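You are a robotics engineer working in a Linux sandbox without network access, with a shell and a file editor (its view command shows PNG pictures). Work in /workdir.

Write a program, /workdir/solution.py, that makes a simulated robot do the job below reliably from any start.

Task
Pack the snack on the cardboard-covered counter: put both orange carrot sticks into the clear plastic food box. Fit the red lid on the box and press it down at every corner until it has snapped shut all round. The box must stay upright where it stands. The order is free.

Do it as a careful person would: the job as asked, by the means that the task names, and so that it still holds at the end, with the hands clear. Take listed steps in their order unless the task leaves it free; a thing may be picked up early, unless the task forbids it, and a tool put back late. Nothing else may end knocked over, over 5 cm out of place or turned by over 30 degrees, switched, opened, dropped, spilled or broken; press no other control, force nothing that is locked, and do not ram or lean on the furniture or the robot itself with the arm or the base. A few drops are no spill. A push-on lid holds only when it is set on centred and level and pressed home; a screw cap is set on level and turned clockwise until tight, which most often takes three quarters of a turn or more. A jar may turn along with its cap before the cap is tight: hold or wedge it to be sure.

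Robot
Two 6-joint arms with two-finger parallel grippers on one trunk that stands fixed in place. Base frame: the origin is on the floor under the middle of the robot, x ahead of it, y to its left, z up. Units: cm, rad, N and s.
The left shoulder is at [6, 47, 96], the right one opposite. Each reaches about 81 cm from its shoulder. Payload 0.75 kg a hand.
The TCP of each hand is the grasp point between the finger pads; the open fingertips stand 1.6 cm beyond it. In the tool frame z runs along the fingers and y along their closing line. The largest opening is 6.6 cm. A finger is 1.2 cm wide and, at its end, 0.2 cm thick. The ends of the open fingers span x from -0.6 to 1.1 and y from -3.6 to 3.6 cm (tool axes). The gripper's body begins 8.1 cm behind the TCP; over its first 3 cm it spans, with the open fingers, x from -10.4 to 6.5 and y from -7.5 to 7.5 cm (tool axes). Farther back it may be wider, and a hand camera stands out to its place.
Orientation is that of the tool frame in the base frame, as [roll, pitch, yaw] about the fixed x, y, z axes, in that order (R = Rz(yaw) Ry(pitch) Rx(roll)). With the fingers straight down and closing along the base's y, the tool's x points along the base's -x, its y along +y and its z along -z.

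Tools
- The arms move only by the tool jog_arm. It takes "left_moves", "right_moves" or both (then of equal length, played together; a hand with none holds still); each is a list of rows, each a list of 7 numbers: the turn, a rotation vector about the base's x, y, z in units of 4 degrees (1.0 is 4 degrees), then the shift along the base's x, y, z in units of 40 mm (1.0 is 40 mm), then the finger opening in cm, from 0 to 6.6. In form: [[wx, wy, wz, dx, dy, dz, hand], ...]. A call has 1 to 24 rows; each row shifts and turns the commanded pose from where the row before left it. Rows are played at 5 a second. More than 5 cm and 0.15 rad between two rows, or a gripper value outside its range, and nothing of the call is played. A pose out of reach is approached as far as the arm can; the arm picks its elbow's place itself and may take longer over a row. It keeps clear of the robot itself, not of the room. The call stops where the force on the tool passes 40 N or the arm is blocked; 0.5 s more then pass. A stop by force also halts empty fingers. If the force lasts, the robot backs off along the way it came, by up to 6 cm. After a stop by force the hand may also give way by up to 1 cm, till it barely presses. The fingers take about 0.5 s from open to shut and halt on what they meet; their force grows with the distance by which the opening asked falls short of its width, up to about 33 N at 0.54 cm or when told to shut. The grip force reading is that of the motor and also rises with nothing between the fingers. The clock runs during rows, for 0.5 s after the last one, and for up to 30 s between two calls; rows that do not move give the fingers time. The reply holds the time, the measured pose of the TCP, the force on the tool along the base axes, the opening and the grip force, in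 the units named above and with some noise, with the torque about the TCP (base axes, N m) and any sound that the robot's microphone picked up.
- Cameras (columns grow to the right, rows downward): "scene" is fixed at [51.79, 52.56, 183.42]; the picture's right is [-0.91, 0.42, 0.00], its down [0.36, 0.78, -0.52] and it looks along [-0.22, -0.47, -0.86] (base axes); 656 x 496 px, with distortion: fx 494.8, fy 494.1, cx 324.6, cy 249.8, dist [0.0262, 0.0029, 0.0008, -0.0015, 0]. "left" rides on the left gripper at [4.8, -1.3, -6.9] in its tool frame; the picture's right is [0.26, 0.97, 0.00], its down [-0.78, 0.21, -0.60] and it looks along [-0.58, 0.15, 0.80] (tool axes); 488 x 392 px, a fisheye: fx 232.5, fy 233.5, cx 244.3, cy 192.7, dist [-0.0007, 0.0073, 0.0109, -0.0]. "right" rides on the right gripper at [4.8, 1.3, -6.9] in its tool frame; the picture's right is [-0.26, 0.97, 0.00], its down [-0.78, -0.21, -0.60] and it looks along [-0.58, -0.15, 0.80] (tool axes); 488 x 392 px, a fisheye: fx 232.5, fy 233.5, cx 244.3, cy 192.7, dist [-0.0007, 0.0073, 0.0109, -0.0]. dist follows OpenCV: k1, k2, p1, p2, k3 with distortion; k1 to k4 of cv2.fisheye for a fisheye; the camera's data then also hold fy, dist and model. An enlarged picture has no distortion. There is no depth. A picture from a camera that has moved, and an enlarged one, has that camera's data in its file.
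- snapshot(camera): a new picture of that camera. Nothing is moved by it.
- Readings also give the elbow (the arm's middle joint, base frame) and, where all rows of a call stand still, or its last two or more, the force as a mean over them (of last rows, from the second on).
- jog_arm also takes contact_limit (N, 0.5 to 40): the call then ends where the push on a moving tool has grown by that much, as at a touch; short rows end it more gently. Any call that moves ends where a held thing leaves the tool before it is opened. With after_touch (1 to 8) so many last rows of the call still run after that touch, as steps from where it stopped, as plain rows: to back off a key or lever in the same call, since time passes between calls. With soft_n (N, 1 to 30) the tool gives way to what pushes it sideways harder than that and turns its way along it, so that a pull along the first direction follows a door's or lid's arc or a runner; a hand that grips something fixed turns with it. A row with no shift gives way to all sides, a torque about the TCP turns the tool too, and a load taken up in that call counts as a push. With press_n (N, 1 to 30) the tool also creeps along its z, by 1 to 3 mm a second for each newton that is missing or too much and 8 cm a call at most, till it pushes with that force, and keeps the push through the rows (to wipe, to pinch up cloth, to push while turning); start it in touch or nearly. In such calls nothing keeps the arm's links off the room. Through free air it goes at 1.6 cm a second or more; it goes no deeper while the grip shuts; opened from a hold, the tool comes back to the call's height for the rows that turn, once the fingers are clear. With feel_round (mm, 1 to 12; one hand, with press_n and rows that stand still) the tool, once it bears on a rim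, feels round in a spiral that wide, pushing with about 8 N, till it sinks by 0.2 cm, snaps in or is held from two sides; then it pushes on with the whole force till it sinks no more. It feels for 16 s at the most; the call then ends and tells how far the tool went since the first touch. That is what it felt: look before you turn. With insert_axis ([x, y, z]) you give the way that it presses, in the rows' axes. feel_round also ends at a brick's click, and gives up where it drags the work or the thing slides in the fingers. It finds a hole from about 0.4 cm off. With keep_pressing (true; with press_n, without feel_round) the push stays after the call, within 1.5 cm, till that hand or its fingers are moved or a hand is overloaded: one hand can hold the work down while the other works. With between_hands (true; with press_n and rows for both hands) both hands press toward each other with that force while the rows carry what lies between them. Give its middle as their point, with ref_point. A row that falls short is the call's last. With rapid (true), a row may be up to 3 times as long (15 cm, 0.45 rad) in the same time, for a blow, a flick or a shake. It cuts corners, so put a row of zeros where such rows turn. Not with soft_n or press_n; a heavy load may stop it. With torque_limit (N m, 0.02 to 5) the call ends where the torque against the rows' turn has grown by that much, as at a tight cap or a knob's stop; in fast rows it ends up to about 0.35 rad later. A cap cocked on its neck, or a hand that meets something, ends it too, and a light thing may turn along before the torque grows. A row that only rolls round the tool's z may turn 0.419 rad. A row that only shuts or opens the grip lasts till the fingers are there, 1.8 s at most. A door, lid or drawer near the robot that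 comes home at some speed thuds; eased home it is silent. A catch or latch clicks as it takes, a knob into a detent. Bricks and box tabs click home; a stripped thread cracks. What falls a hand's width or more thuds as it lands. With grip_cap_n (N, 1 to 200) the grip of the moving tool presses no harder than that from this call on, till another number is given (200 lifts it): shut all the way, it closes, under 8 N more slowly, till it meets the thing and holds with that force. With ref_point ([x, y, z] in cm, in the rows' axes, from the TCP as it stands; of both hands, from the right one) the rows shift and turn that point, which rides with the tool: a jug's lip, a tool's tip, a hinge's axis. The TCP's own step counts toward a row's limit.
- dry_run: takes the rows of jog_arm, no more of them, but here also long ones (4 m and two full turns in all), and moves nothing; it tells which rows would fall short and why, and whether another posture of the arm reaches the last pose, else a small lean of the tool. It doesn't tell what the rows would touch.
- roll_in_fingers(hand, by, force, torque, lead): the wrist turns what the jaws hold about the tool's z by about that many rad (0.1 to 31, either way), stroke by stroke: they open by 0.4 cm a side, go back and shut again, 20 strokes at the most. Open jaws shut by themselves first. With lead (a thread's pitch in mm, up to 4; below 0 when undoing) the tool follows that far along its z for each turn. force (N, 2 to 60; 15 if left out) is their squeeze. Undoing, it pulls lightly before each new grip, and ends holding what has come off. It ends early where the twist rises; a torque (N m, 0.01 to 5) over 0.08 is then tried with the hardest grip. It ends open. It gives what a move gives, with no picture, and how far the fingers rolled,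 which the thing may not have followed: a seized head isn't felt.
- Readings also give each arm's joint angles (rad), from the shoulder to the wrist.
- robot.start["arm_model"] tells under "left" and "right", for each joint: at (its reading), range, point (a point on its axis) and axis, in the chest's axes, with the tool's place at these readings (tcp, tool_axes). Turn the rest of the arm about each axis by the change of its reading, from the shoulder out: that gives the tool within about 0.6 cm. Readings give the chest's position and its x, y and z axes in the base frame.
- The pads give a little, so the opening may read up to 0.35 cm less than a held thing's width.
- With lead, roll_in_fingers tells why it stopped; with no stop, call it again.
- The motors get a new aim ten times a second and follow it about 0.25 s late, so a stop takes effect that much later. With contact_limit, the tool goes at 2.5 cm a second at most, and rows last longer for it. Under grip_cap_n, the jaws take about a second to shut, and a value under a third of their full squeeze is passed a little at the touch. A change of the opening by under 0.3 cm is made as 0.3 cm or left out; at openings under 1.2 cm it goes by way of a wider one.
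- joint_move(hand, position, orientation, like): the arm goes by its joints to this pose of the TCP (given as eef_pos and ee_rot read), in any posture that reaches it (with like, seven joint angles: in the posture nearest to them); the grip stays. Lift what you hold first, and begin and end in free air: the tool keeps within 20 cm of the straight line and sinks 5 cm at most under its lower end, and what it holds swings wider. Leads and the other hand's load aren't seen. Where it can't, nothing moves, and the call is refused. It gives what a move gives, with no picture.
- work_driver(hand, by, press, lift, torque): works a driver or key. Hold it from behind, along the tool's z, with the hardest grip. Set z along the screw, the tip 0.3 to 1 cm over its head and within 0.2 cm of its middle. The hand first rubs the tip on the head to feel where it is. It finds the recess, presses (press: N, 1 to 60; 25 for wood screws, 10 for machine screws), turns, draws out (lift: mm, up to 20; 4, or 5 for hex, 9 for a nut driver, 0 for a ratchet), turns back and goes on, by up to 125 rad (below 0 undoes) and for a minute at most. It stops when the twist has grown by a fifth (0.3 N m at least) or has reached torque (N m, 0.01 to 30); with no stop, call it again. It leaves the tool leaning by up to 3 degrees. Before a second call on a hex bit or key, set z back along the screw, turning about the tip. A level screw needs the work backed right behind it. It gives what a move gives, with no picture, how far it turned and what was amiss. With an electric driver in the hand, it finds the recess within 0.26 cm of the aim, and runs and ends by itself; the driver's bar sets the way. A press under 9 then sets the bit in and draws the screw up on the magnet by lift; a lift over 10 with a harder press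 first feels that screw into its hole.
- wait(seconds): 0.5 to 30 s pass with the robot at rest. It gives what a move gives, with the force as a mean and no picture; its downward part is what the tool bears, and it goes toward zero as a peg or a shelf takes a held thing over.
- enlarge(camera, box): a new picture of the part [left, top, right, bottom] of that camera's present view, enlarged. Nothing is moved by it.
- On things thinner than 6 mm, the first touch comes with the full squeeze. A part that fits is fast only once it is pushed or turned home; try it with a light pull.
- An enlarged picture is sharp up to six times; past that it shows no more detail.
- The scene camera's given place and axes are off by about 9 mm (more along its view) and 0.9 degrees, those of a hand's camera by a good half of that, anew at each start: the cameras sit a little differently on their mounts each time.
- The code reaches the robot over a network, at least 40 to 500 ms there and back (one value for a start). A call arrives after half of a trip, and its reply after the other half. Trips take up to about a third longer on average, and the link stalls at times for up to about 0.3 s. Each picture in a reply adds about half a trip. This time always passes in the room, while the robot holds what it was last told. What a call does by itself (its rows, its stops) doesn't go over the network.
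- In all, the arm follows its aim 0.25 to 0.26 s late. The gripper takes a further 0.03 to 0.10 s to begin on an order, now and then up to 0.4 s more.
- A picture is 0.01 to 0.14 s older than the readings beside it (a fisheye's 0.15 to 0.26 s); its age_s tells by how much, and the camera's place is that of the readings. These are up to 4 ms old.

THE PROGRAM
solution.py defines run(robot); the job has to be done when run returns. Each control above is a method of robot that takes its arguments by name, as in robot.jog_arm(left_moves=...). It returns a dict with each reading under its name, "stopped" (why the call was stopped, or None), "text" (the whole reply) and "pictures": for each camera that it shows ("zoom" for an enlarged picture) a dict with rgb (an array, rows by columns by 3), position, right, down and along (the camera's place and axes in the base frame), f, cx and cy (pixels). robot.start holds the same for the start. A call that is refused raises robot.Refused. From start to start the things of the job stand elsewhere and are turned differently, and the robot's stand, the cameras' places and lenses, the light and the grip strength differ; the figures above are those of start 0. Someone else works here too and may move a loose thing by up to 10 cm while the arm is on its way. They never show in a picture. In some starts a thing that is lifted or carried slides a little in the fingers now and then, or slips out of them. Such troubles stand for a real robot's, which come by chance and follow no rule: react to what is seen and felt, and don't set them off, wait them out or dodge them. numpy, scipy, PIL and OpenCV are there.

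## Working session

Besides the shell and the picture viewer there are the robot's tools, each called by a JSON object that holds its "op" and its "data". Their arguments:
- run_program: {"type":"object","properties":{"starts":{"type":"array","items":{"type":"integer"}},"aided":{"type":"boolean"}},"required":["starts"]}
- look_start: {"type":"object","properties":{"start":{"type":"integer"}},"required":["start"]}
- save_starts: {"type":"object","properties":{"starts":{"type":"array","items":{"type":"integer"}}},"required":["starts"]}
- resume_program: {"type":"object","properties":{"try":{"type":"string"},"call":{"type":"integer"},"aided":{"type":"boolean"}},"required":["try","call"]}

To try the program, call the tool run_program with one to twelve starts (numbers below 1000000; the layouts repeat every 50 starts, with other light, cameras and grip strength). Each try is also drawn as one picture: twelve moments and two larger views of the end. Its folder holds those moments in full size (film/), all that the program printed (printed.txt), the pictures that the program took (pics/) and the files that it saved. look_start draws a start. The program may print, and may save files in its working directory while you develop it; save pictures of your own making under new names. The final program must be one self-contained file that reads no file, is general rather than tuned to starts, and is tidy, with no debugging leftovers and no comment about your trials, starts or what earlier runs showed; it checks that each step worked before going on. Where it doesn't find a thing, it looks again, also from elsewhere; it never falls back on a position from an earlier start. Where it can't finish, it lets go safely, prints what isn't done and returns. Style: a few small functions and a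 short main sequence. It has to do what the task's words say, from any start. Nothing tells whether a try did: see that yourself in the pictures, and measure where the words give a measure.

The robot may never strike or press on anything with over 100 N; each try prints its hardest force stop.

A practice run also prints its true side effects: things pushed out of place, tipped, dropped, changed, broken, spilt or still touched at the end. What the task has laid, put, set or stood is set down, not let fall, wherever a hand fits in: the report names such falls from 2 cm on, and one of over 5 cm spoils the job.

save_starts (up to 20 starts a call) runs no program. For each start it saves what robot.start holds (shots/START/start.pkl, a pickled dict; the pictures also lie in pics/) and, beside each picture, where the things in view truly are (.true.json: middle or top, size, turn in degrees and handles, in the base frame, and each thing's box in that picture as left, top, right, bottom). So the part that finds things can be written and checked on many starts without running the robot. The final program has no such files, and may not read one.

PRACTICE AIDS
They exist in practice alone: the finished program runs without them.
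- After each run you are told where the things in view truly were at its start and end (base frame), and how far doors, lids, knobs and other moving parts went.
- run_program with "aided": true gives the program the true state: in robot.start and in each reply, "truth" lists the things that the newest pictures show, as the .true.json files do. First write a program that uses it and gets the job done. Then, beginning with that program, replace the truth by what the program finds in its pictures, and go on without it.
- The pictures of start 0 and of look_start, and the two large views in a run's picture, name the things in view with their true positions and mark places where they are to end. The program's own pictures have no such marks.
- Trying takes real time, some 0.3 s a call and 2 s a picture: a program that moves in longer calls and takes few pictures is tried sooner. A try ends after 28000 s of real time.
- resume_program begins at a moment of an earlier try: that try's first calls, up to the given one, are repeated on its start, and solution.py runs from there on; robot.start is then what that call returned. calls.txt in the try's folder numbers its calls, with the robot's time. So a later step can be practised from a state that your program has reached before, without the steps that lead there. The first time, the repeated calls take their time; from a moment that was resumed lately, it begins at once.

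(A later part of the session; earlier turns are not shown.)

View /workdir/v/m0.png

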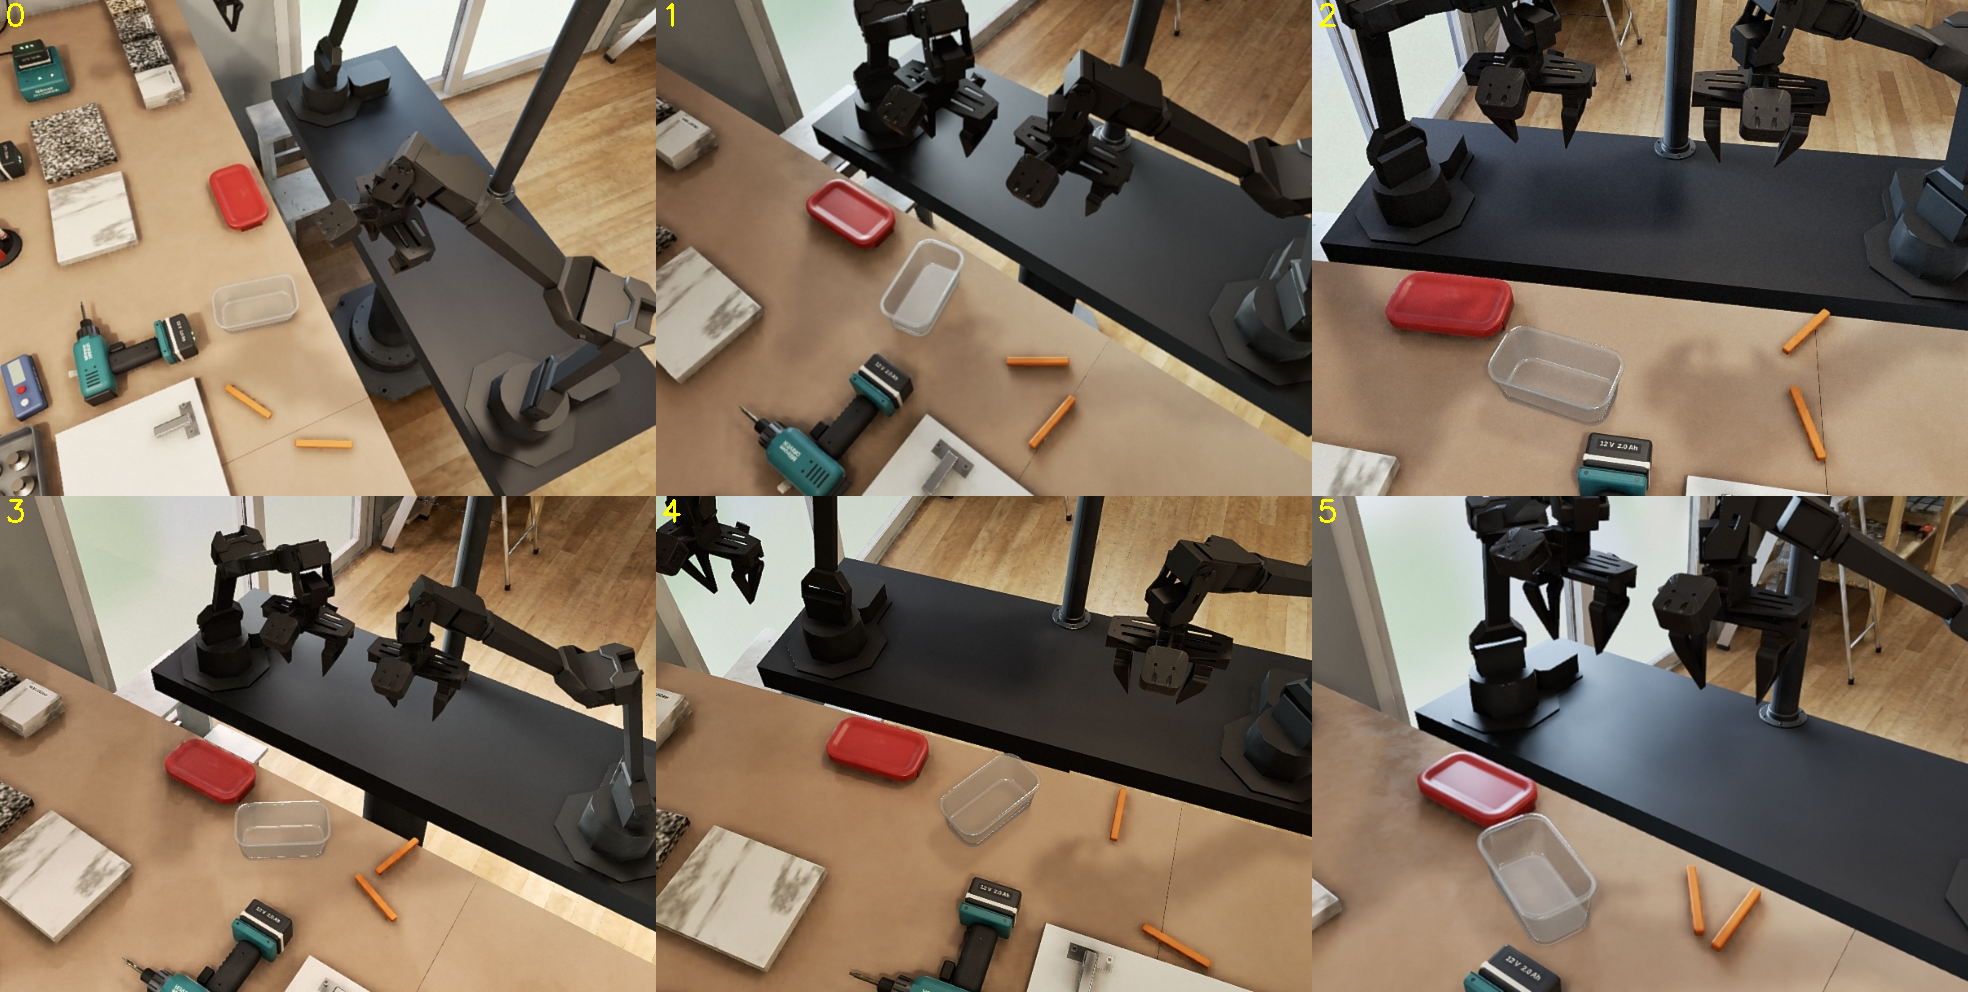

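View /workdir/v/m6.png

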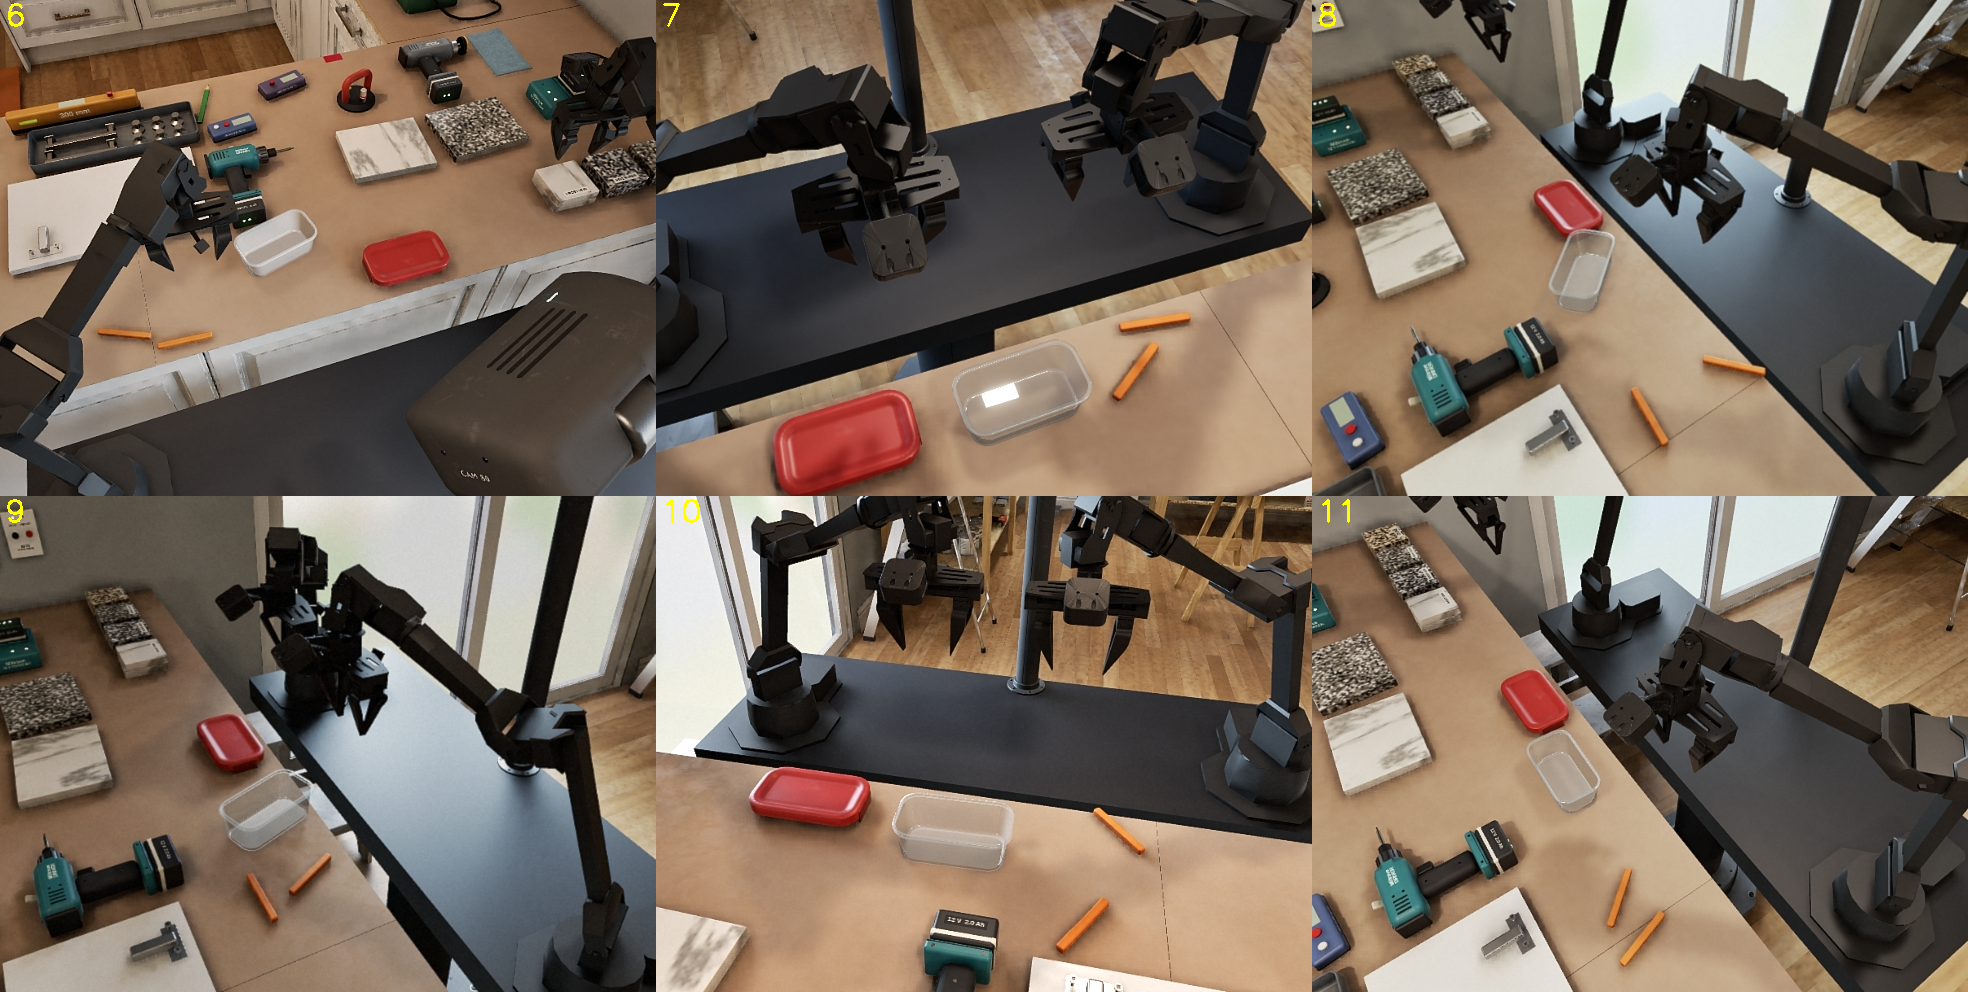

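```bash
cd /workdir; cat > solution.py <<'E'
import numpy as np
def run(robot):
    print(robot.start.keys())
    tr=robot.start.get('truth'); print(tr)
    import json
    things = tr['things'] if isinstance(tr,dict) and 'things' in tr else tr
    try:
        for n in ('lid','food box'):
            t=[x for x in things if x['name']==n][0]
            print(t)
    except Exception as e: print('ERR',e)
    import cv2
    p=robot.start['pictures']['scene']
    for n in ('lid','food box'):
        t=[x for x in things if x['name']==n][0]
        d=np.array(t['centre'])-p['position']
        u=p['cx']+p['f']*d@p['right']/(d@p['along']); v=p['cy']+p['f']*d@p['down']/(d@p['along'])
        r=robot.enlarge(camera='scene',box=[int(u-75),int(v-55),int(u+75),int(v+55)])
        print({k:(v if k!='rgb' else v.shape) for k,v in r['pictures']['zoom'].items()})
        print(r['text'])
E
```

```text
(no output)
```

{"op": "run_program", "data": {"starts": [10], "aided": true}}

```text
start 10: the program ran to its end; ended at 1 s after 2 calls; force stops 0; side effects: none; picture: runs/003_start10/film.png
truly, at the start (base frame, cm): carrot stick middle [50.4, 14.7, 92.0], turned -33.0 degrees; food box middle [40.8, -3.8, 94.5], turned -88.0 degrees; carrot stick middle [32.7, 19.2, 92.0], turned -138.0 degrees; lid middle [36.0, -27.0, 93.3], turned -90.0 degrees; battery pack middle [56.9, 1.0, 94.1], turned -90.0 degrees; outer right hinge screw middle [59.7, 13.6, 94.6], slid to 0.0 (shut 0.0, open 1.2); inner right hinge screw middle [59.7, 18.4, 94.6], slid to 0.0 (shut 0.0, open 1.2); right door hinge middle [61.8, 16.0, 93.8], slid to -0.0 (shut 0.0, open 0.8)
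truly, at the end (base frame, cm): carrot stick middle [50.4, 14.7, 92.0], turned -33.0 degrees; food box middle [40.8, -3.8, 94.5], turned -88.0 degrees; carrot stick middle [32.7, 19.2, 92.0], turned -138.0 degrees; lid middle [36.0, -27.0, 93.3], turned -90.0 degrees; battery pack middle [56.9, 1.0, 94.1], turned -90.0 degrees; outer right hinge screw middle [59.7, 13.6, 94.6], slid to 0.0 (shut 0.0, open 1.2); inner right hinge screw middle [59.7, 18.4, 94.6], slid to 0.0 (shut 0.0, open 1.2); right door hinge middle [61.8, 16.0, 93.8], slid to -0.0 (shut 0.0, open 0.8)
truly, parts that move: outer right hinge screw slides from 0 (shut) to 12 (open) mm: 0 at the start, 0 to 0 on the way, 0 at the end; inner right hinge screw slides from 0 (shut) to 12 (open) mm: 0 at the start, 0 to 0 on the way, 0 at the end; right door hinge slides from 0 (shut) to 8 (open) mm: -0 at the start, -0 to -0 on the way, -0 at the end
dict_keys(['stopped', 'text', 't', 'left_eef_pos', 'left_ee_rot', 'left_force', 'left_torque', 'left_opening', 'left_finger_force', 'left_joint angles', 'left_elbow', 'right_eef_pos', 'right_ee_rot', 'right_force', 'right_torque', 'right_opening', 'right_finger_force', 'right_joint angles', 'right_elbow', 'chest position', 'chest axes', 'truth', 'pictures', 'arm_model'])
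[{'name': 'carrot stick', 'centre': [50.4, 14.7, 92.0], 'size': [10.0, 1.2, 1.1], 'yaw': -33.0, 'tilt': 0, 'foot_top_z': [91.5, 92.6]}, {'name': 'food box', 'centre': [40.8, -3.8, 94.5], 'size': [16.2, 9.0, 6.1], 'yaw': -88.0, 'tilt': 0, 'foot_top_z': [91.5, 97.6]}, {'name': 'carrot stick', 'centre': [32.7, 19.2, 92.0], 'size': [10.0, 1.2, 1.1], 'yaw': -138.0, 'tilt': 0, 'foot_top_z': [91.5, 92.6]}, {'name': 'lid', 'centre': [36.0, -27.0, 93.3], 'size': [17.0, 9.8, 1.7], 'yaw': -90.0, 'tilt': 0, 'foot_top_z': [92.5, 94.2]}, {'name': 'battery pack', 'centre': [56.9, 1.0, 94.1], 'size': [7.4, 5.0, 4.2], 'yaw': -90.0, 'tilt': 90, 'foot_top_z': [91.6, 96.6]}, {'name': 'outer right hinge screw', 'centre': [59.7, 13.6, 94.6], 'moves': 'slides', 'axis': [0.0, 0.0, -1.0], 'now': 0.0, 'shut_open': [0.0, 1.2]}, {'name': 'inner right hinge screw', 'centre': [59.7, 18.4, 94.6], 'moves': 'slides', 'axis': [0.0, 0.0, -1.0], 'now': 0.0, 'shut_open': [0.0, 1.2]}, {'name': 'right door hinge', 'centre': [61.8, 16.0, 93.8], 'moves': 'slides', 'axis': [0.0, 0.0, 1.0], 'now': -0.0, 'shut_open': [0.0, 0.8]}]
{'name': 'lid', 'centre': [36.0, -27.0, 93.3], 'size': [17.0, 9.8, 1.7], 'yaw': -90.0, 'tilt': 0, 'foot_top_z': [92.5, 94.2]}
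{'name': 'food box', 'centre': [40.8, -3.8, 94.5], 'size': [16.2, 9.0, 6.1], 'yaw': -88.0, 'tilt': 0, 'foot_top_z': [91.5, 97.6]}
{'position': array([ 96.32,   7.5 , 152.08]), 'right': array([-0.1734,  0.9849,  0.    ]), 'down': array([ 0.5921,  0.1042, -0.7991]), 'along': array([-0.787 , -0.1385, -0.6012]), 'f': 2536.3, 'cx': 1005.6, 'cy': 30.0, 'age_s': 0.124, 'rgb': (502, 656, 3)}
4.41 times; it has an f, cx and cy of its own
{'position': array([ 96.32,   7.5 , 152.08]), 'right': array([-0.1734,  0.9849,  0.    ]), 'down': array([ 0.5921,  0.1042, -0.7991]), 'along': array([-0.787 , -0.1385, -0.6012]), 'f': 2519.8, 'cx': 378.3, 'cy': -126.4, 'age_s': 0.102, 'rgb': (502, 656, 3)}
4.38 times; it has an f, cx and cy of its own
```

```bash
cd /workdir; ls -R runs/003_start10 | head -40; cat runs/003_start10/calls.txt; python3 -c "
import cv2,glob,numpy as np
f=sorted(glob.glob('runs/003_start10/pics/*zoom*.png'));print(f)
cv2.imwrite('v/a.png',np.hstack([cv2.imread(x) for x in f]))"
```

```text
runs/003_start10:
calls.txt
film
film.png
pics
printed.txt
solution.py

runs/003_start10/film:
00_0s.png
01_0s.png
02_0s.png
03_0s.png
04_0s.png
05_0s.png
06_1s.png
07_1s.png
08_1s.png
09_1s.png
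10_1s.png
11_1s.png

runs/003_start10/pics:
000_left.json
000_left.png
000_right.json
000_right.png
000_scene.json
000_scene.png
001_zoom.json
001_zoom.png
002_zoom.json
002_zoom.png
1 0.3 s enlarge
2 0.6 s enlarge
['runs/003_start10/pics/001_zoom.png', 'runs/003_start10/pics/002_zoom.png']
```

View /workdir/v/a.png

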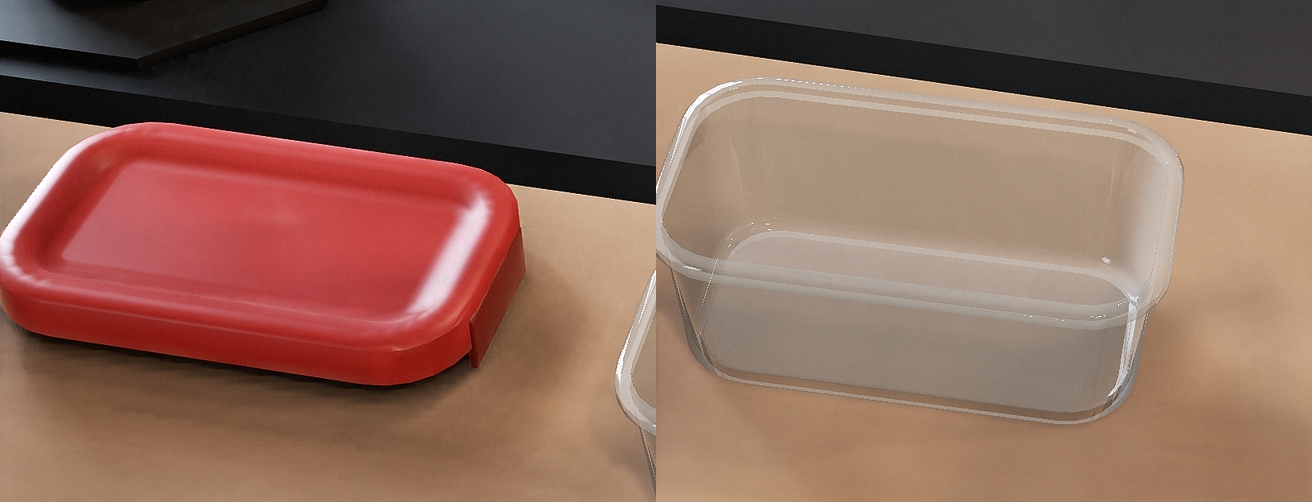

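```bash
mkdir -p /workdir/dev; cd /workdir; cat > dev/lib0.py <<'E'
import numpy as np, cv2, pickle
from scipy.spatial.transform import Rotation as Rot
np.set_printoptions(precision=2,suppress=True,linewidth=200)
DOWN=np.diag([-1.,1,-1])
def rz(d): return Rot.from_euler('z',d,degrees=True).as_matrix()
def ry(d): return Rot.from_euler('y',d,degrees=True).as_matrix()
def rx(d): return Rot.from_euler('x',d,degrees=True).as_matrix()
LOG=[]
def thing(r,n): return [x for x in r['truth'] if x['name']==n]
class Arm:
    def __init__(s,robot,side):
        s.robot=robot; s.side=side; s.read(robot.start); s.grip=s.opening
    def read(s,r):
        s.r=r
        s.p=np.array(r[s.side+'_eef_pos']); s.R=Rot.from_euler('xyz',r[s.side+'_ee_rot']).as_matrix()
        s.opening=r[s.side+'_opening']; s.f=np.array(r[s.side+'_force'])
    def jog(s,rows,**k):
        r=s.robot.jog_arm(**{s.side+'_moves':[list(map(float,x)) for x in rows]},**k); s.read(r); return r
    def by(s,d=(0,0,0),w=(0,0,0),grip=None,step=3.,still=0,**k):
        if grip is not None: s.grip=grip
        d=np.array(d,float); w=np.array(w,float)
        n=int(max(1,np.ceil(np.linalg.norm(d)/step),np.ceil(np.linalg.norm(w)/0.12)))
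        rows=[[*(np.degrees(w)/4/n),*(d/4/n),s.grip]]*n+[[0]*6+[s.grip]]*still
        for i in range(0,len(rows),24):
            r=s.jog(rows[i:i+24],**k)
            if r['stopped']: break
        return r
    def to(s,p,R=None,**k):
        w=np.zeros(3) if R is None else Rot.from_matrix(R@s.R.T).as_rotvec()
        r=s.by(np.array(p)-s.p,w,**k)
        e=np.zeros(3) if R is None else Rot.from_matrix(R@s.R.T).as_rotvec(degrees=True)
        print(s.side,'to',np.array(p),'err',s.p-np.array(p),'rot',e,'f',s.f,'open',s.opening,r['stopped'],list(r['pictures']))
        return r
E
cat > dev/e1.py <<'E'
def run(robot):
    A=Arm(robot,'right'); L=Arm(robot,'left')
    lid=np.array(thing(robot.start,'lid')[0]['centre']); box=np.array(thing(robot.start,'food box')[0]['centre'])
    L.to([30,35,116],DOWN)
    r=A.to(lid+[-4,0,14],DOWN); print(r['text'])
    A.to(lid+[-4,0,14],DOWN); A.to(lid+[-4,0,14],DOWN)
    robot.snapshot(camera='right')
    A.to(lid+[-8,0,4],DOWN); A.to(lid+[-8,0,4],DOWN)
    robot.snapshot(camera='right')
    A.to(lid+[-8,-10,6],DOWN)
    A.to(lid+[-2,-13,3],rz(80)@DOWN); A.to(lid+[-2,-13,3],rz(80)@DOWN)
    robot.snapshot(camera='right')
    A.to(lid+[-2,-13,15],rz(30)@DOWN)
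    A.to(box+[-2,0,14],DOWN);A.to(box+[-2,0,14],DOWN)
    robot.snapshot(camera='right')
    A.to(box+[-2,0,14],ry(30)@DOWN);A.to(box+[-2,0,14],ry(30)@DOWN)
    robot.snapshot(camera='right')
E
cat dev/lib0.py dev/e1.py > solution.py
```

```text
(no output)
```

{"op": "run_program", "data": {"starts": [10], "aided": true}}

```text
start 10: the program ran to its end; ended at 26 s after 19 calls; force stops 0; side effects: none; picture: runs/004_start10/film.png
truly, at the start (base frame, cm): carrot stick middle [50.4, 14.7, 92.0], turned -33.0 degrees; food box middle [40.8, -3.8, 94.5], turned -88.0 degrees; carrot stick middle [32.7, 19.2, 92.0], turned -138.0 degrees; lid middle [36.0, -27.0, 93.3], turned -90.0 degrees; battery pack middle [56.9, 1.0, 94.1], turned -90.0 degrees; outer right hinge screw middle [59.7, 13.6, 94.6], slid to 0.0 (shut 0.0, open 1.2); inner right hinge screw middle [59.7, 18.4, 94.6], slid to 0.0 (shut 0.0, open 1.2); right door hinge middle [61.8, 16.0, 93.8], slid to -0.0 (shut 0.0, open 0.8)
truly, at the end (base frame, cm): carrot stick middle [50.4, 14.7, 92.0], turned -33.0 degrees; food box middle [40.8, -3.8, 94.5], turned -88.0 degrees; carrot stick middle [32.7, 19.2, 92.0], turned -138.0 degrees; battery pack middle [56.9, 1.0, 94.1], turned -90.0 degrees; lid middle [36.0, -27.0, 93.3], turned -90.0 degrees; outer right hinge screw middle [59.7, 13.6, 94.6], slid to 0.0 (shut 0.0, open 1.2); cordless driver trigger middle [68.1, -1.8, 94.1], slid to -0.0 (shut 0.0, open 0.8); cordless driver middle [67.1, -0.8, 94.1], turned -90.0 degrees; right door hinge middle [61.8, 16.0, 93.8], slid to -0.0 (shut 0.0, open 0.8); inner right hinge screw middle [59.7, 18.4, 94.6], slid to 0.0 (shut 0.0, open 1.2); driver bit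 middle [72.5, -9.1, 94.1], turned to -0.0 degrees (shut 0.0, open 360.0); left door hinge middle [61.8, 42.0, 93.8], slid to -0.0 (shut 0.0, open 0.8); quartz offcut middle [67.0, -35.0, 92.5], turned -93.0 degrees
truly, parts that move: outer right hinge screw slides from 0 (shut) to 12 (open) mm: 0 at the start, 0 to 0 on the way, 0 at the end; inner right hinge screw slides from 0 (shut) to 12 (open) mm: 0 at the start, 0 to 0 on the way, 0 at the end; right door hinge slides from 0 (shut) to 8 (open) mm: -0 at the start, -0 to -0 on the way, -0 at the end; left door hinge slides from 0 (shut) to 8 (open) mm: -0 at the start, -0 to -0 on the way, -0 at the end; cordless driver trigger slides from 0 (shut) to 8 (open) mm: -0 at the start, -0 to -0 on the way, -0 at the end; driver bit turns from 0 (shut) to 360 (open) degrees: -0 at the start, -0 to -0 on the way, -0 at the end
left to [ 30  35 116] err [ 0.14 -0.19  0.17] rot [ 0.26 -0.8   0.09] f [10.5 -5.1 11. ] open 6.6 None []
right to [ 32.  -27.  107.3] err [ 0.16  0.05 -0.14] rot [ 0.61 -0.92 -0.04] f [11.1  9.4  5.8] open 6.6 None []
t: 4.7
left_eef_pos: [30.11, 34.88, 116.12]
left_ee_rot: [-3.135, -0.016, 3.141]
left_force: [9.3, -5.3, 9.0]
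left_torque: [0.22, 0.36, 0.06]
left_opening: 6.6
left_finger_force: 0.1
left_joint angles: [0.456, -0.236, 0.0, 1.482, 0.014, 1.908, 0.459]
left_elbow: [4.9, 47.49, 126.59]
right_eef_pos: [32.16, -26.95, 107.16]
right_ee_rot: [-3.131, -0.016, -3.141]
right_force: [11.1, 9.4, 5.8]
right_torque: [-0.23, 0.16, -0.11]
right_opening: 6.6
right_finger_force: 0.0
right_joint angles: [0.653, -0.086, 0.0, 1.632, 0.002, 1.616, 0.651]
right_elbow: [8.71, -44.91, 126.42]
right joints allow a turn about the tool's z of: [2.269, -3.665]
chest position: [0.02, -0.0, 96.01]
chest axes: [[1.0, 0.0, 0.0], [0.0, 1.0, 0.0], [0.0, 0.0, 1.0]]
right to [ 32.  -27.  107.3] err [ 0.05 -0.13 -0.1 ] rot [-0.26 -0.11  0.03] f [13.1  8.7  5.5] open 6.6 None []
right to [ 32.  -27.  107.3] err [ 0.04 -0.13 -0.09] rot [-0.38 -0.   -0.03] f [9.7 5.8 2. ] open 6.6 None []
right to [ 28.  -27.   97.3] err [-0.39 -0.09  0.39] rot [-0.09  0.4  -0.02] f [11.7  8.   1.1] open 6.6 None []
right to [ 28.  -27.   97.3] err [-0.41 -0.09  0.31] rot [-0.21  0.52  0.09] f [-7.1 -5.6 -1.5] open 6.6 None []
right to [ 28.  -37.   99.3] err [ 0.71  0.41 -0.14] rot [-0.21 -0.   -0.21] f [10.8  5.8  1.6] open 6.6 None []
right to [ 34.  -40.   96.3] err [-0.86 -0.2   0.22] rot [-0.6  -1.09  0.26] f [-10.5  -1.3  -1.9] open 6.6 None []
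right to [ 34.  -40.   96.3] err [ 0.   -0.24 -0.03] rot [-0.25 -0.45  0.04] f [-10.3  -2.7  -2.2] open 6.6 None []
right to [ 34.  -40.  108.3] err [ 0.64  0.05 -0.75] rot [ 1.43 -1.02 -0.41] f [-0.4 -1.9 -7.7] open 6.6 None []
right to [ 38.8  -3.8 108.5] err [-0.53 -3.74  0.17] rot [ 0.69  1.22 -3.01] f [ -9.8 -14.3  -7.6] open 6.6 None []
right to [ 38.8  -3.8 108.5] err [-0.49 -3.69  0.14] rot [ 0.69  1.22 -3.01] f [ -8.6 -12.3  -6.1] open 6.6 None []
right to [ 38.8  -3.8 108.5] err [-0.55 -3.56 -0.1 ] rot [ 0.29 30.7  -2.81] f [0.  1.  3.2] open 6.6 None []
right to [ 38.8  -3.8 108.5] err [-0.69 -3.57  0.05] rot [ 0.09 30.53 -2.88] f [-5.3 -5.3 -1.4] open 6.6 None []
```

```bash
cd /workdir; cat > dev/mont.py <<'E'
import cv2,glob,sys,numpy as np,os
def mont(files,out,cols=3,scale=1.0):
    ims=[]
    for f in files:
        im=cv2.imread(f) if isinstance(f,str) else f
        im=cv2.resize(im,None,fx=scale,fy=scale,interpolation=cv2.INTER_CUBIC if scale>1 else cv2.INTER_AREA)
        if isinstance(f,str): cv2.putText(im,os.path.basename(f)[:-4],(5,18),0,0.55,(0,255,255),2)
        ims.append(im)
    h=max(i.shape[0] for i in ims); w=max(i.shape[1] for i in ims)
    rows=(len(ims)+cols-1)//cols
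    M=np.zeros((h*rows,w*min(cols,len(ims)),3),np.uint8)
    for k,i in enumerate(ims): M[k//cols*h:k//cols*h+i.shape[0],k%cols*w:k%cols*w+i.shape[1]]=i
    cv2.imwrite(out,M)
if __name__=='__main__':
    cols=int(sys.argv[1]); sc=float(sys.argv[2]); mont(sys.argv[3:],'/workdir/v/a.png',cols,sc)
E
ls runs/004_start10/pics/; python3 dev/mont.py 2 1.6 $(ls runs/004_start10/pics/*right.png | sed -n 2,5p)
```

```text
000_left.json
000_left.png
000_right.json
000_right.png
000_scene.json
000_scene.png
006_right.json
006_right.png
009_right.json
009_right.png
014_right.json
014_right.png
019_right.json
019_right.png
023_right.json
023_right.png
```

View /workdir/v/a.png

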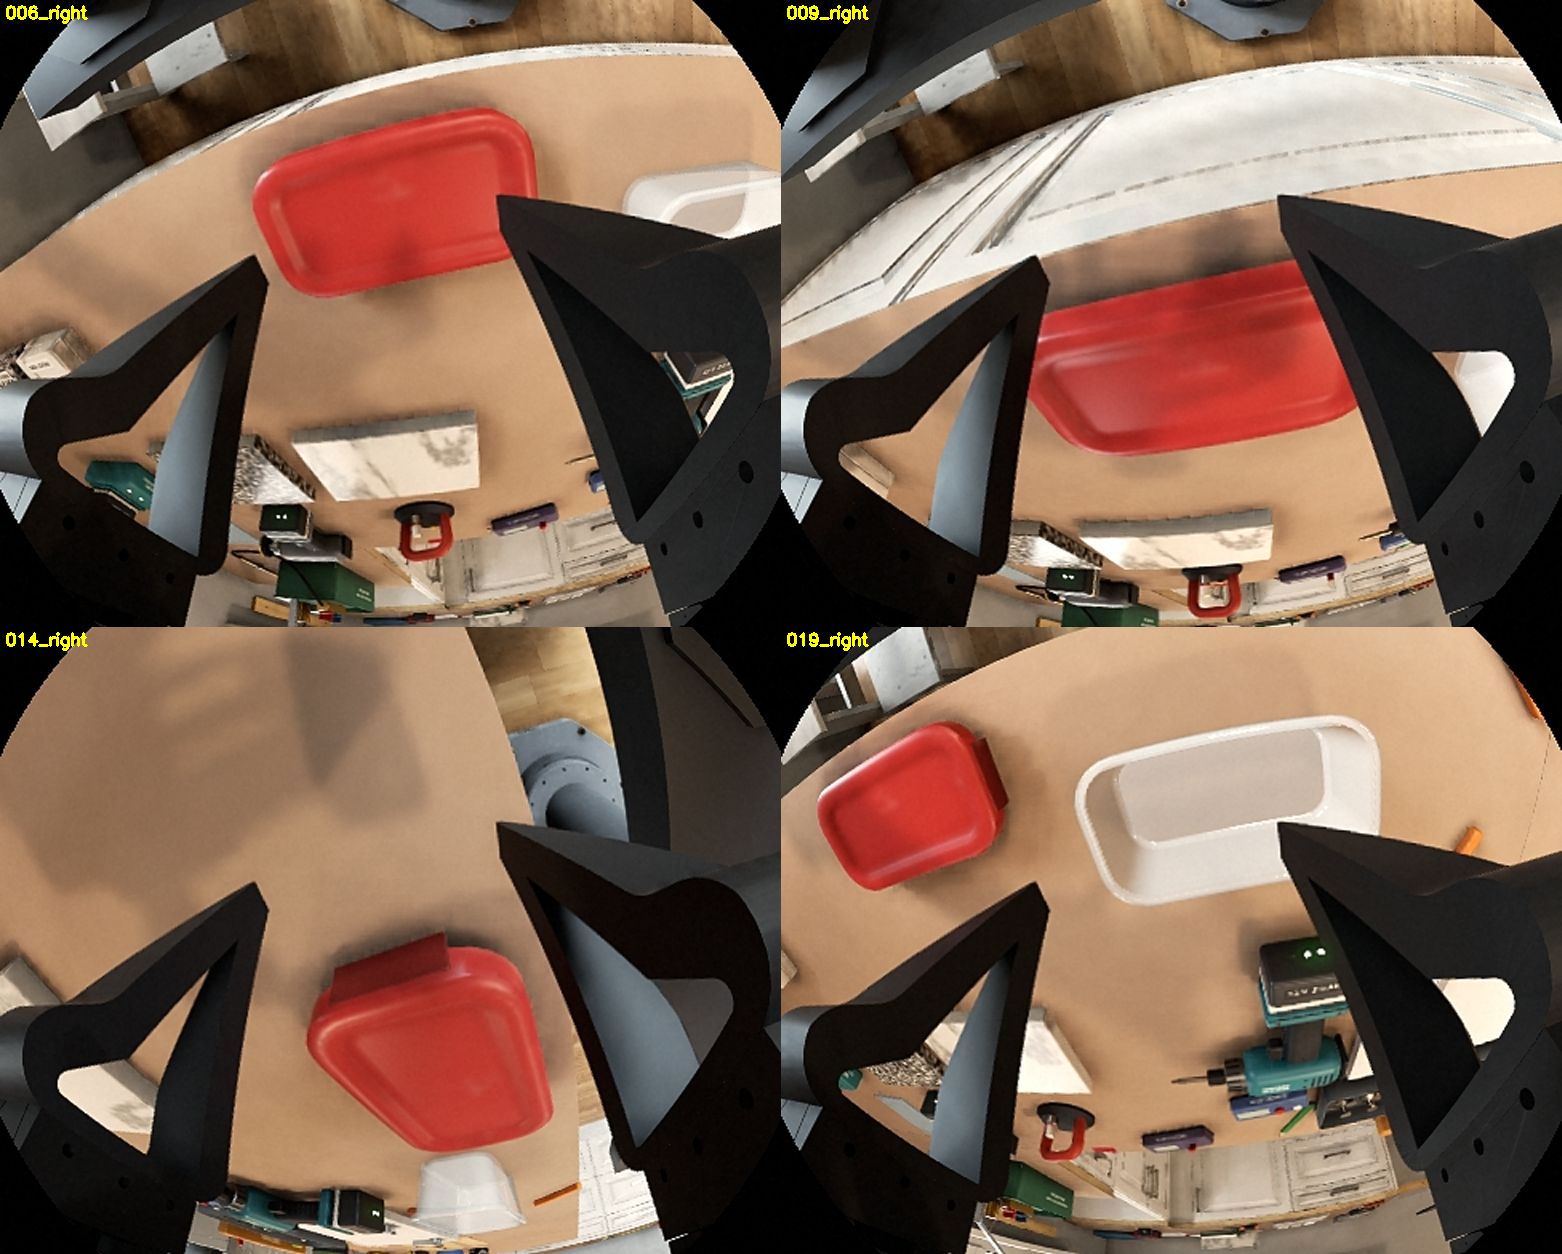

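```bash
cd /workdir; cat > dev/e2.py <<'E'
def run(robot):
    A=Arm(robot,'right'); L=Arm(robot,'left')
    lid=np.array(thing(robot.start,'lid')[0]['centre']); box=np.array(thing(robot.start,'food box')[0]['centre'])
    L.to([30,35,116],DOWN)
    R=rz(90)@DOWN
    A.to(lid+[0,0,8],R,grip=0)
    for dx,dy in ((0,-12),(0,0),(-2,0),(-3,0),(-3.6,0),(-4.2,0),(-4.7,0),(3,0),(3.6,0),(4.2,0),(4.7,0)):
        p=lid+[dx,dy,4]
        A.by(p-A.p,Rot.from_matrix(R@A.R.T).as_rotvec()); A.by(p-A.p)
        p0=A.p.copy();f0=A.f.copy()
        r=A.by([0,0,-6],step=0.3,contact_limit=6)
        print(dx,dy,'from',p0,f0,'to',A.p,A.f,r['stopped'],r['t'])
        if dx in (0,-4.2): 
            r=robot.snapshot(camera='scene');print(thing(r,'lid'))
            robot.snapshot(camera='right')
        A.by([0,0,2.5])
    print(r['text'])
E
cat dev/lib0.py dev/e2.py > solution.py
```

```text
(no output)
```

{"op": "run_program", "data": {"starts": [10], "aided": true}}

```text
start 10: the program ran to its end; ended at 73 s after 52 calls; force stops 0; side effects: none; picture: runs/005_start10/film.png
truly, at the start (base frame, cm): carrot stick middle [50.4, 14.7, 92.0], turned -33.0 degrees; food box middle [40.8, -3.8, 94.5], turned -88.0 degrees; carrot stick middle [32.7, 19.2, 92.0], turned -138.0 degrees; lid middle [36.0, -27.0, 93.3], turned -90.0 degrees; battery pack middle [56.9, 1.0, 94.1], turned -90.0 degrees; outer right hinge screw middle [59.7, 13.6, 94.6], slid to 0.0 (shut 0.0, open 1.2); inner right hinge screw middle [59.7, 18.4, 94.6], slid to 0.0 (shut 0.0, open 1.2); right door hinge middle [61.8, 16.0, 93.8], slid to -0.0 (shut 0.0, open 0.8)
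truly, at the end (base frame, cm): carrot stick middle [50.4, 14.7, 92.0], turned -33.0 degrees; food box middle [40.8, -3.8, 94.5], turned -88.0 degrees; carrot stick middle [32.7, 19.2, 92.0], turned -138.0 degrees; lid middle [34.4, -27.5, 93.3], turned -86.0 degrees; quartz offcut middle [67.0, -35.0, 92.5], turned -93.0 degrees; battery pack middle [56.9, 1.0, 94.1], turned -90.0 degrees; driver bit middle [72.5, -9.1, 94.1], turned to -0.0 degrees (shut 0.0, open 360.0); cordless driver trigger middle [68.1, -1.8, 94.1], slid to -0.0 (shut 0.0, open 0.8); left door hinge middle [61.8, 42.0, 93.8], slid to -0.0 (shut 0.0, open 0.8); cordless driver middle [67.1, -0.8, 94.1], turned -90.0 degrees; inner right hinge screw middle [59.7, 18.4, 94.6], slid to 0.0 (shut 0.0, open 1.2); outer right hinge screw middle [59.7, 13.6, 94.6], slid to 0.0 (shut 0.0, open 1.2); right door hinge middle [61.8, 16.0, 93.8], slid to -0.0 (shut 0.0, open 0.8)
truly, parts that move: outer right hinge screw slides from 0 (shut) to 12 (open) mm: 0 at the start, 0 to 0 on the way, 0 at the end; inner right hinge screw slides from 0 (shut) to 12 (open) mm: 0 at the start, 0 to 0 on the way, 0 at the end; right door hinge slides from 0 (shut) to 8 (open) mm: -0 at the start, -0 to -0 on the way, -0 at the end; left door hinge slides from 0 (shut) to 8 (open) mm: -0 at the start, -0 to -0 on the way, -0 at the end; driver bit turns from 0 (shut) to 360 (open) degrees: -0 at the start, -0 to -0 on the way, -0 at the end; cordless driver trigger slides from 0 (shut) to 8 (open) mm: -0 at the start, -0 to -0 on the way, -0 at the end
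.6 -4.6] stopped in row 9 (right hand): the force on the tool changed by as much as was asked; the commanded pose now lies on the row's line, as far along as the tool got 41.6
[{'name': 'lid', 'centre': [36.0, -27.0, 93.5], 'size': [17.0, 9.8, 1.7], 'yaw': -90.0, 'tilt': 5, 'foot_top_z': [92.3, 94.8]}]
-4.7 0 from [ 31.42 -27.    97.48] [11.9  7.9  1.2] to [ 31.09 -27.05  95.54] [-6.4 -3.3 -5.4] stopped in row 11 (right hand): the force on the tool changed by as much as was asked; the commanded pose now lies on the row's line, as far along as the tool got 48.2
3 0 from [ 39.24 -26.9   97.77] [0.7 1.1 5.1] to [ 39.17 -26.98  95.42] [-5.8 -2.3 -2. ] stopped in row 11 (right hand): the force on the tool changed by as much as was asked; the commanded pose now lies on the row's line, as far along as the tool got 54.4
3.6 0 from [ 39.73 -26.92  97.79] [0.3 1.4 4.1] to [ 39.62 -27.03  97.68] [-9.2 -5.6 -4.5] stopped in row 3 (right hand): the force on the tool changed by as much as was asked; the commanded pose now lies on the row's line, as far along as the tool got 59.0
4.2 0 from [ 40.22 -26.91  97.33] [0.1 1.6 5.6] to [ 40.15 -27.15  95.28] [-5.5 -3.3 -6.2] stopped in row 8 (right hand): the force on the tool changed by as much as was asked; the commanded pose now lies on the row's line, as far along as the tool got 64.3
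4.7 0 from [ 40.83 -26.87  97.94] [6.3 5.5 4.4] to [ 40.81 -26.94  93.45] [-2.5 -1.1 -3.2] stopped in row 19 (right hand): the force on the tool changed by as much as was asked; the commanded pose now lies on the row's line, as far along as the tool got 71.8
t: 71.8
left_eef_pos: [30.06, 34.94, 116.17]
left_ee_rot: [-3.135, -0.018, -3.14]
left_force: [-0.8, 0.1, 0.2]
left_torque: [-0.02, 0.01, 0.06]
left_opening: 6.6
left_finger_force: 0.0
left_joint angles: [0.454, -0.237, 0.0, 1.484, 0.016, 1.908, 0.459]
left_elbow: [4.9, 47.62, 126.61]
right_eef_pos: [40.81, -26.94, 93.45]
right_ee_rot: [-3.115, 0.016, -1.562]
right_force: [-2.5, -1.1, -3.2]
right_torque: [0.09, -0.36, 0.0]
right_opening: 0.0
right_finger_force: 17.2
right_joint angles: [0.522, 0.194, 0.0, 1.749, 0.0, 1.169, -1.058]
right_elbow: [16.11, -41.19, 124.3]
right joints allow a turn about the tool's z of: [4.014, -1.92]
chest position: [0.02, -0.0, 96.01]
chest axes: [[1.0, 0.0, 0.0], [0.0, 1.0, 0.0], [0.0, 0.0, 1.0]]
stopped in row 19 (right hand): the force on the tool changed by as much as was asked; the commanded pose now lies on the row's line, as far along as the tool got
```

```bash
cd /workdir; cut -c1-150 runs/005_start10/printed.txt | head -20;  python3 dev/mont.py 3 1.2 $(ls runs/005_start10/pics/*right.png | sed -n 2,5p)
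```

```text
left to [ 30  35 116] err [ 0.14 -0.19  0.17] rot [ 0.26 -0.8   0.09] f [10.5 -5.1 11. ] open 6.6 None []
right to [ 36.  -27.  101.3] err [-0.15 -0.04 -0.39] rot [ 0.69 -2.5   0.08] f [11.9  9.   3. ] open 0.0 None []
0 -12 from [ 35.96 -39.12  97.44] [8.5 4.  1. ] to [ 35.82 -39.25  96.01] [-6.1 -2.4 -5.9] stopped in row 9 (right hand): the force on the tool change
[{'name': 'lid', 'centre': [36.0, -27.0, 93.3], 'size': [17.0, 9.8, 1.7], 'yaw': -90.0, 'tilt': 0, 'foot_top_z': [92.5, 94.2]}]
0 0 from [ 36.18 -26.77  97.73] [ 1.2 -0.8  6.8] to [ 35.95 -26.87  95.43] [-5.5 -5.5 -3. ] stopped in row 10 (right hand): the force on the tool chan
[{'name': 'lid', 'centre': [36.0, -27.0, 93.3], 'size': [17.0, 9.8, 1.7], 'yaw': -90.0, 'tilt': 0, 'foot_top_z': [92.5, 94.2]}]
-2 0 from [ 33.84 -27.06  97.43] [12.5  7.7  1.7] to [ 33.62 -27.    95.42] [-2.6 -2.4 -1.8] stopped in row 12 (right hand): the force on the tool cha
-3 0 from [ 32.92 -27.14  97.3 ] [12.7  7.7  1.4] to [ 32.66 -27.15  95.39] [-4.1 -1.3 -3.1] stopped in row 12 (right hand): the force on the tool cha
-3.6 0 from [ 32.5  -26.92  97.49] [ 4.2  0.7 -4.2] to [ 32.59 -26.83  97.47] [ 1.6  0.3 -0.1] stopped in row 3 (right hand): the force on the tool ch
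-4.2 0 from [ 31.79 -27.02  97.3 ] [11.9  7.6  2.3] to [ 31.55 -27.18  95.67] [-3.8 -3.6 -4.6] stopped in row 9 (right hand): the force on the tool ch
[{'name': 'lid', 'centre': [36.0, -27.0, 93.5], 'size': [17.0, 9.8, 1.7], 'yaw': -90.0, 'tilt': 5, 'foot_top_z': [92.3, 94.8]}]
-4.7 0 from [ 31.42 -27.    97.48] [11.9  7.9  1.2] to [ 31.09 -27.05  95.54] [-6.4 -3.3 -5.4] stopped in row 11 (right hand): the force on the tool c
3 0 from [ 39.24 -26.9   97.77] [0.7 1.1 5.1] to [ 39.17 -26.98  95.42] [-5.8 -2.3 -2. ] stopped in row 11 (right hand): the force on the tool changed
3.6 0 from [ 39.73 -26.92  97.79] [0.3 1.4 4.1] to [ 39.62 -27.03  97.68] [-9.2 -5.6 -4.5] stopped in row 3 (right hand): the force on the tool change
4.2 0 from [ 40.22 -26.91  97.33] [0.1 1.6 5.6] to [ 40.15 -27.15  95.28] [-5.5 -3.3 -6.2] stopped in row 8 (right hand): the force on the tool change
4.7 0 from [ 40.83 -26.87  97.94] [6.3 5.5 4.4] to [ 40.81 -26.94  93.45] [-2.5 -1.1 -3.2] stopped in row 19 (right hand): the force on the tool chang
t: 71.8
left_eef_pos: [30.06, 34.94, 116.17]
left_ee_rot: [-3.135, -0.018, -3.14]
left_force: [-0.8, 0.1, 0.2]
```

View /workdir/v/a.png

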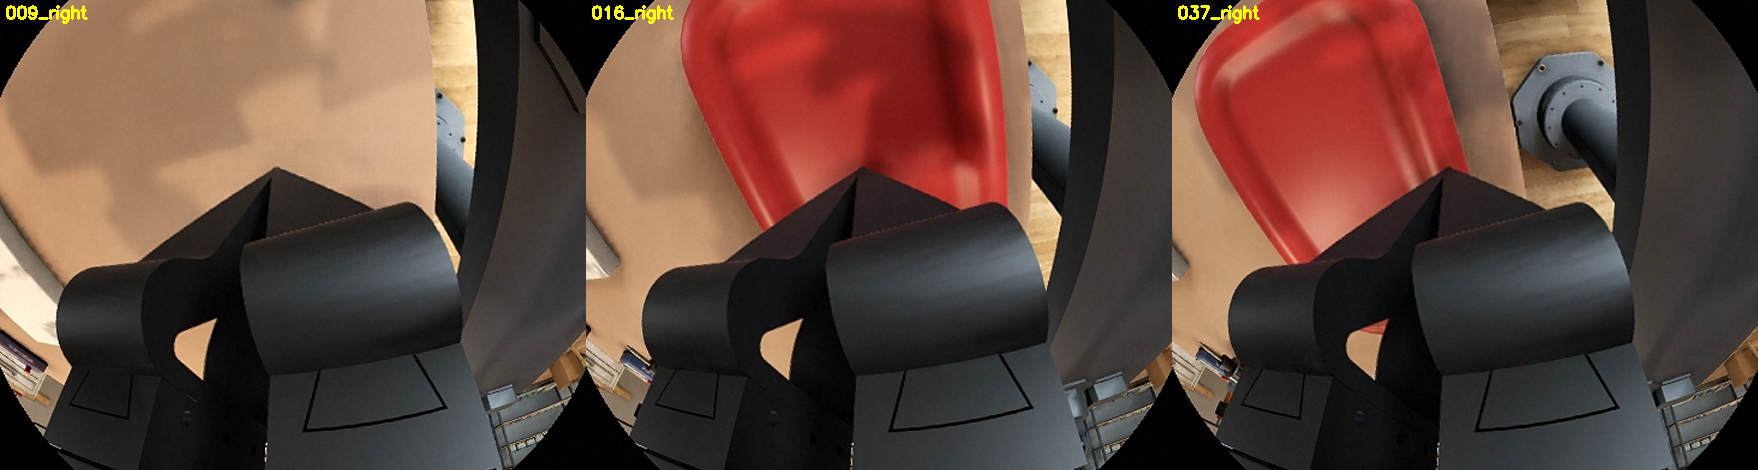

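```bash
cd /workdir; cat > dev/e3.py <<'E'
def show(robot,tag,cam='scene'):
    r=robot.snapshot(camera=cam); t=thing(r,'lid'); print(tag,[(x['centre'],x['yaw'],x['tilt'],x['foot_top_z']) for x in t]); return t[0] if t else None
def run(robot):
    A=Arm(robot,'right'); L=Arm(robot,'left')
    lid=np.array(thing(robot.start,'lid')[0]['centre']); box=np.array(thing(robot.start,'food box')[0]['centre'])
    L.to([30,35,116],DOWN)
    R=rz(90)@DOWN
    p=lid+[-4.2,0,0]
    A.to(p+[0,0,8],R,grip=3.2);A.to(p+[0,0,4.5],R);A.to(p+[0,0,4],R)
    robot.snapshot(camera='right')
    A.to(p+[0,0,2.0],R,step=0.4)
    show(robot,'down');robot.snapshot(camera='right')
    for g in (2,1.5,1.0,0):
        r=A.by(grip=g,still=3);print(g,A.p,A.f,A.opening,r['right_finger_force'])
        show(robot,'shut')
    robot.snapshot(camera='right')
    r=A.by([0,0,3],step=0.5);print(A.p,A.f,A.opening,r['right_finger_force'],r['stopped'])
    show(robot,'up');robot.snapshot(camera='right')
    r=A.by([0,0,5],step=1);print(A.p,A.f,A.opening,r['right_finger_force'],r['stopped'])
    t=show(robot,'up');robot.snapshot(camera='right')
    robot.enlarge(camera='scene',box=[60,180,260,340])
    robot.wait(seconds=10); show(robot,'wait')
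E
cat dev/lib0.py dev/e3.py > solution.py
```

```text
(no output)
```

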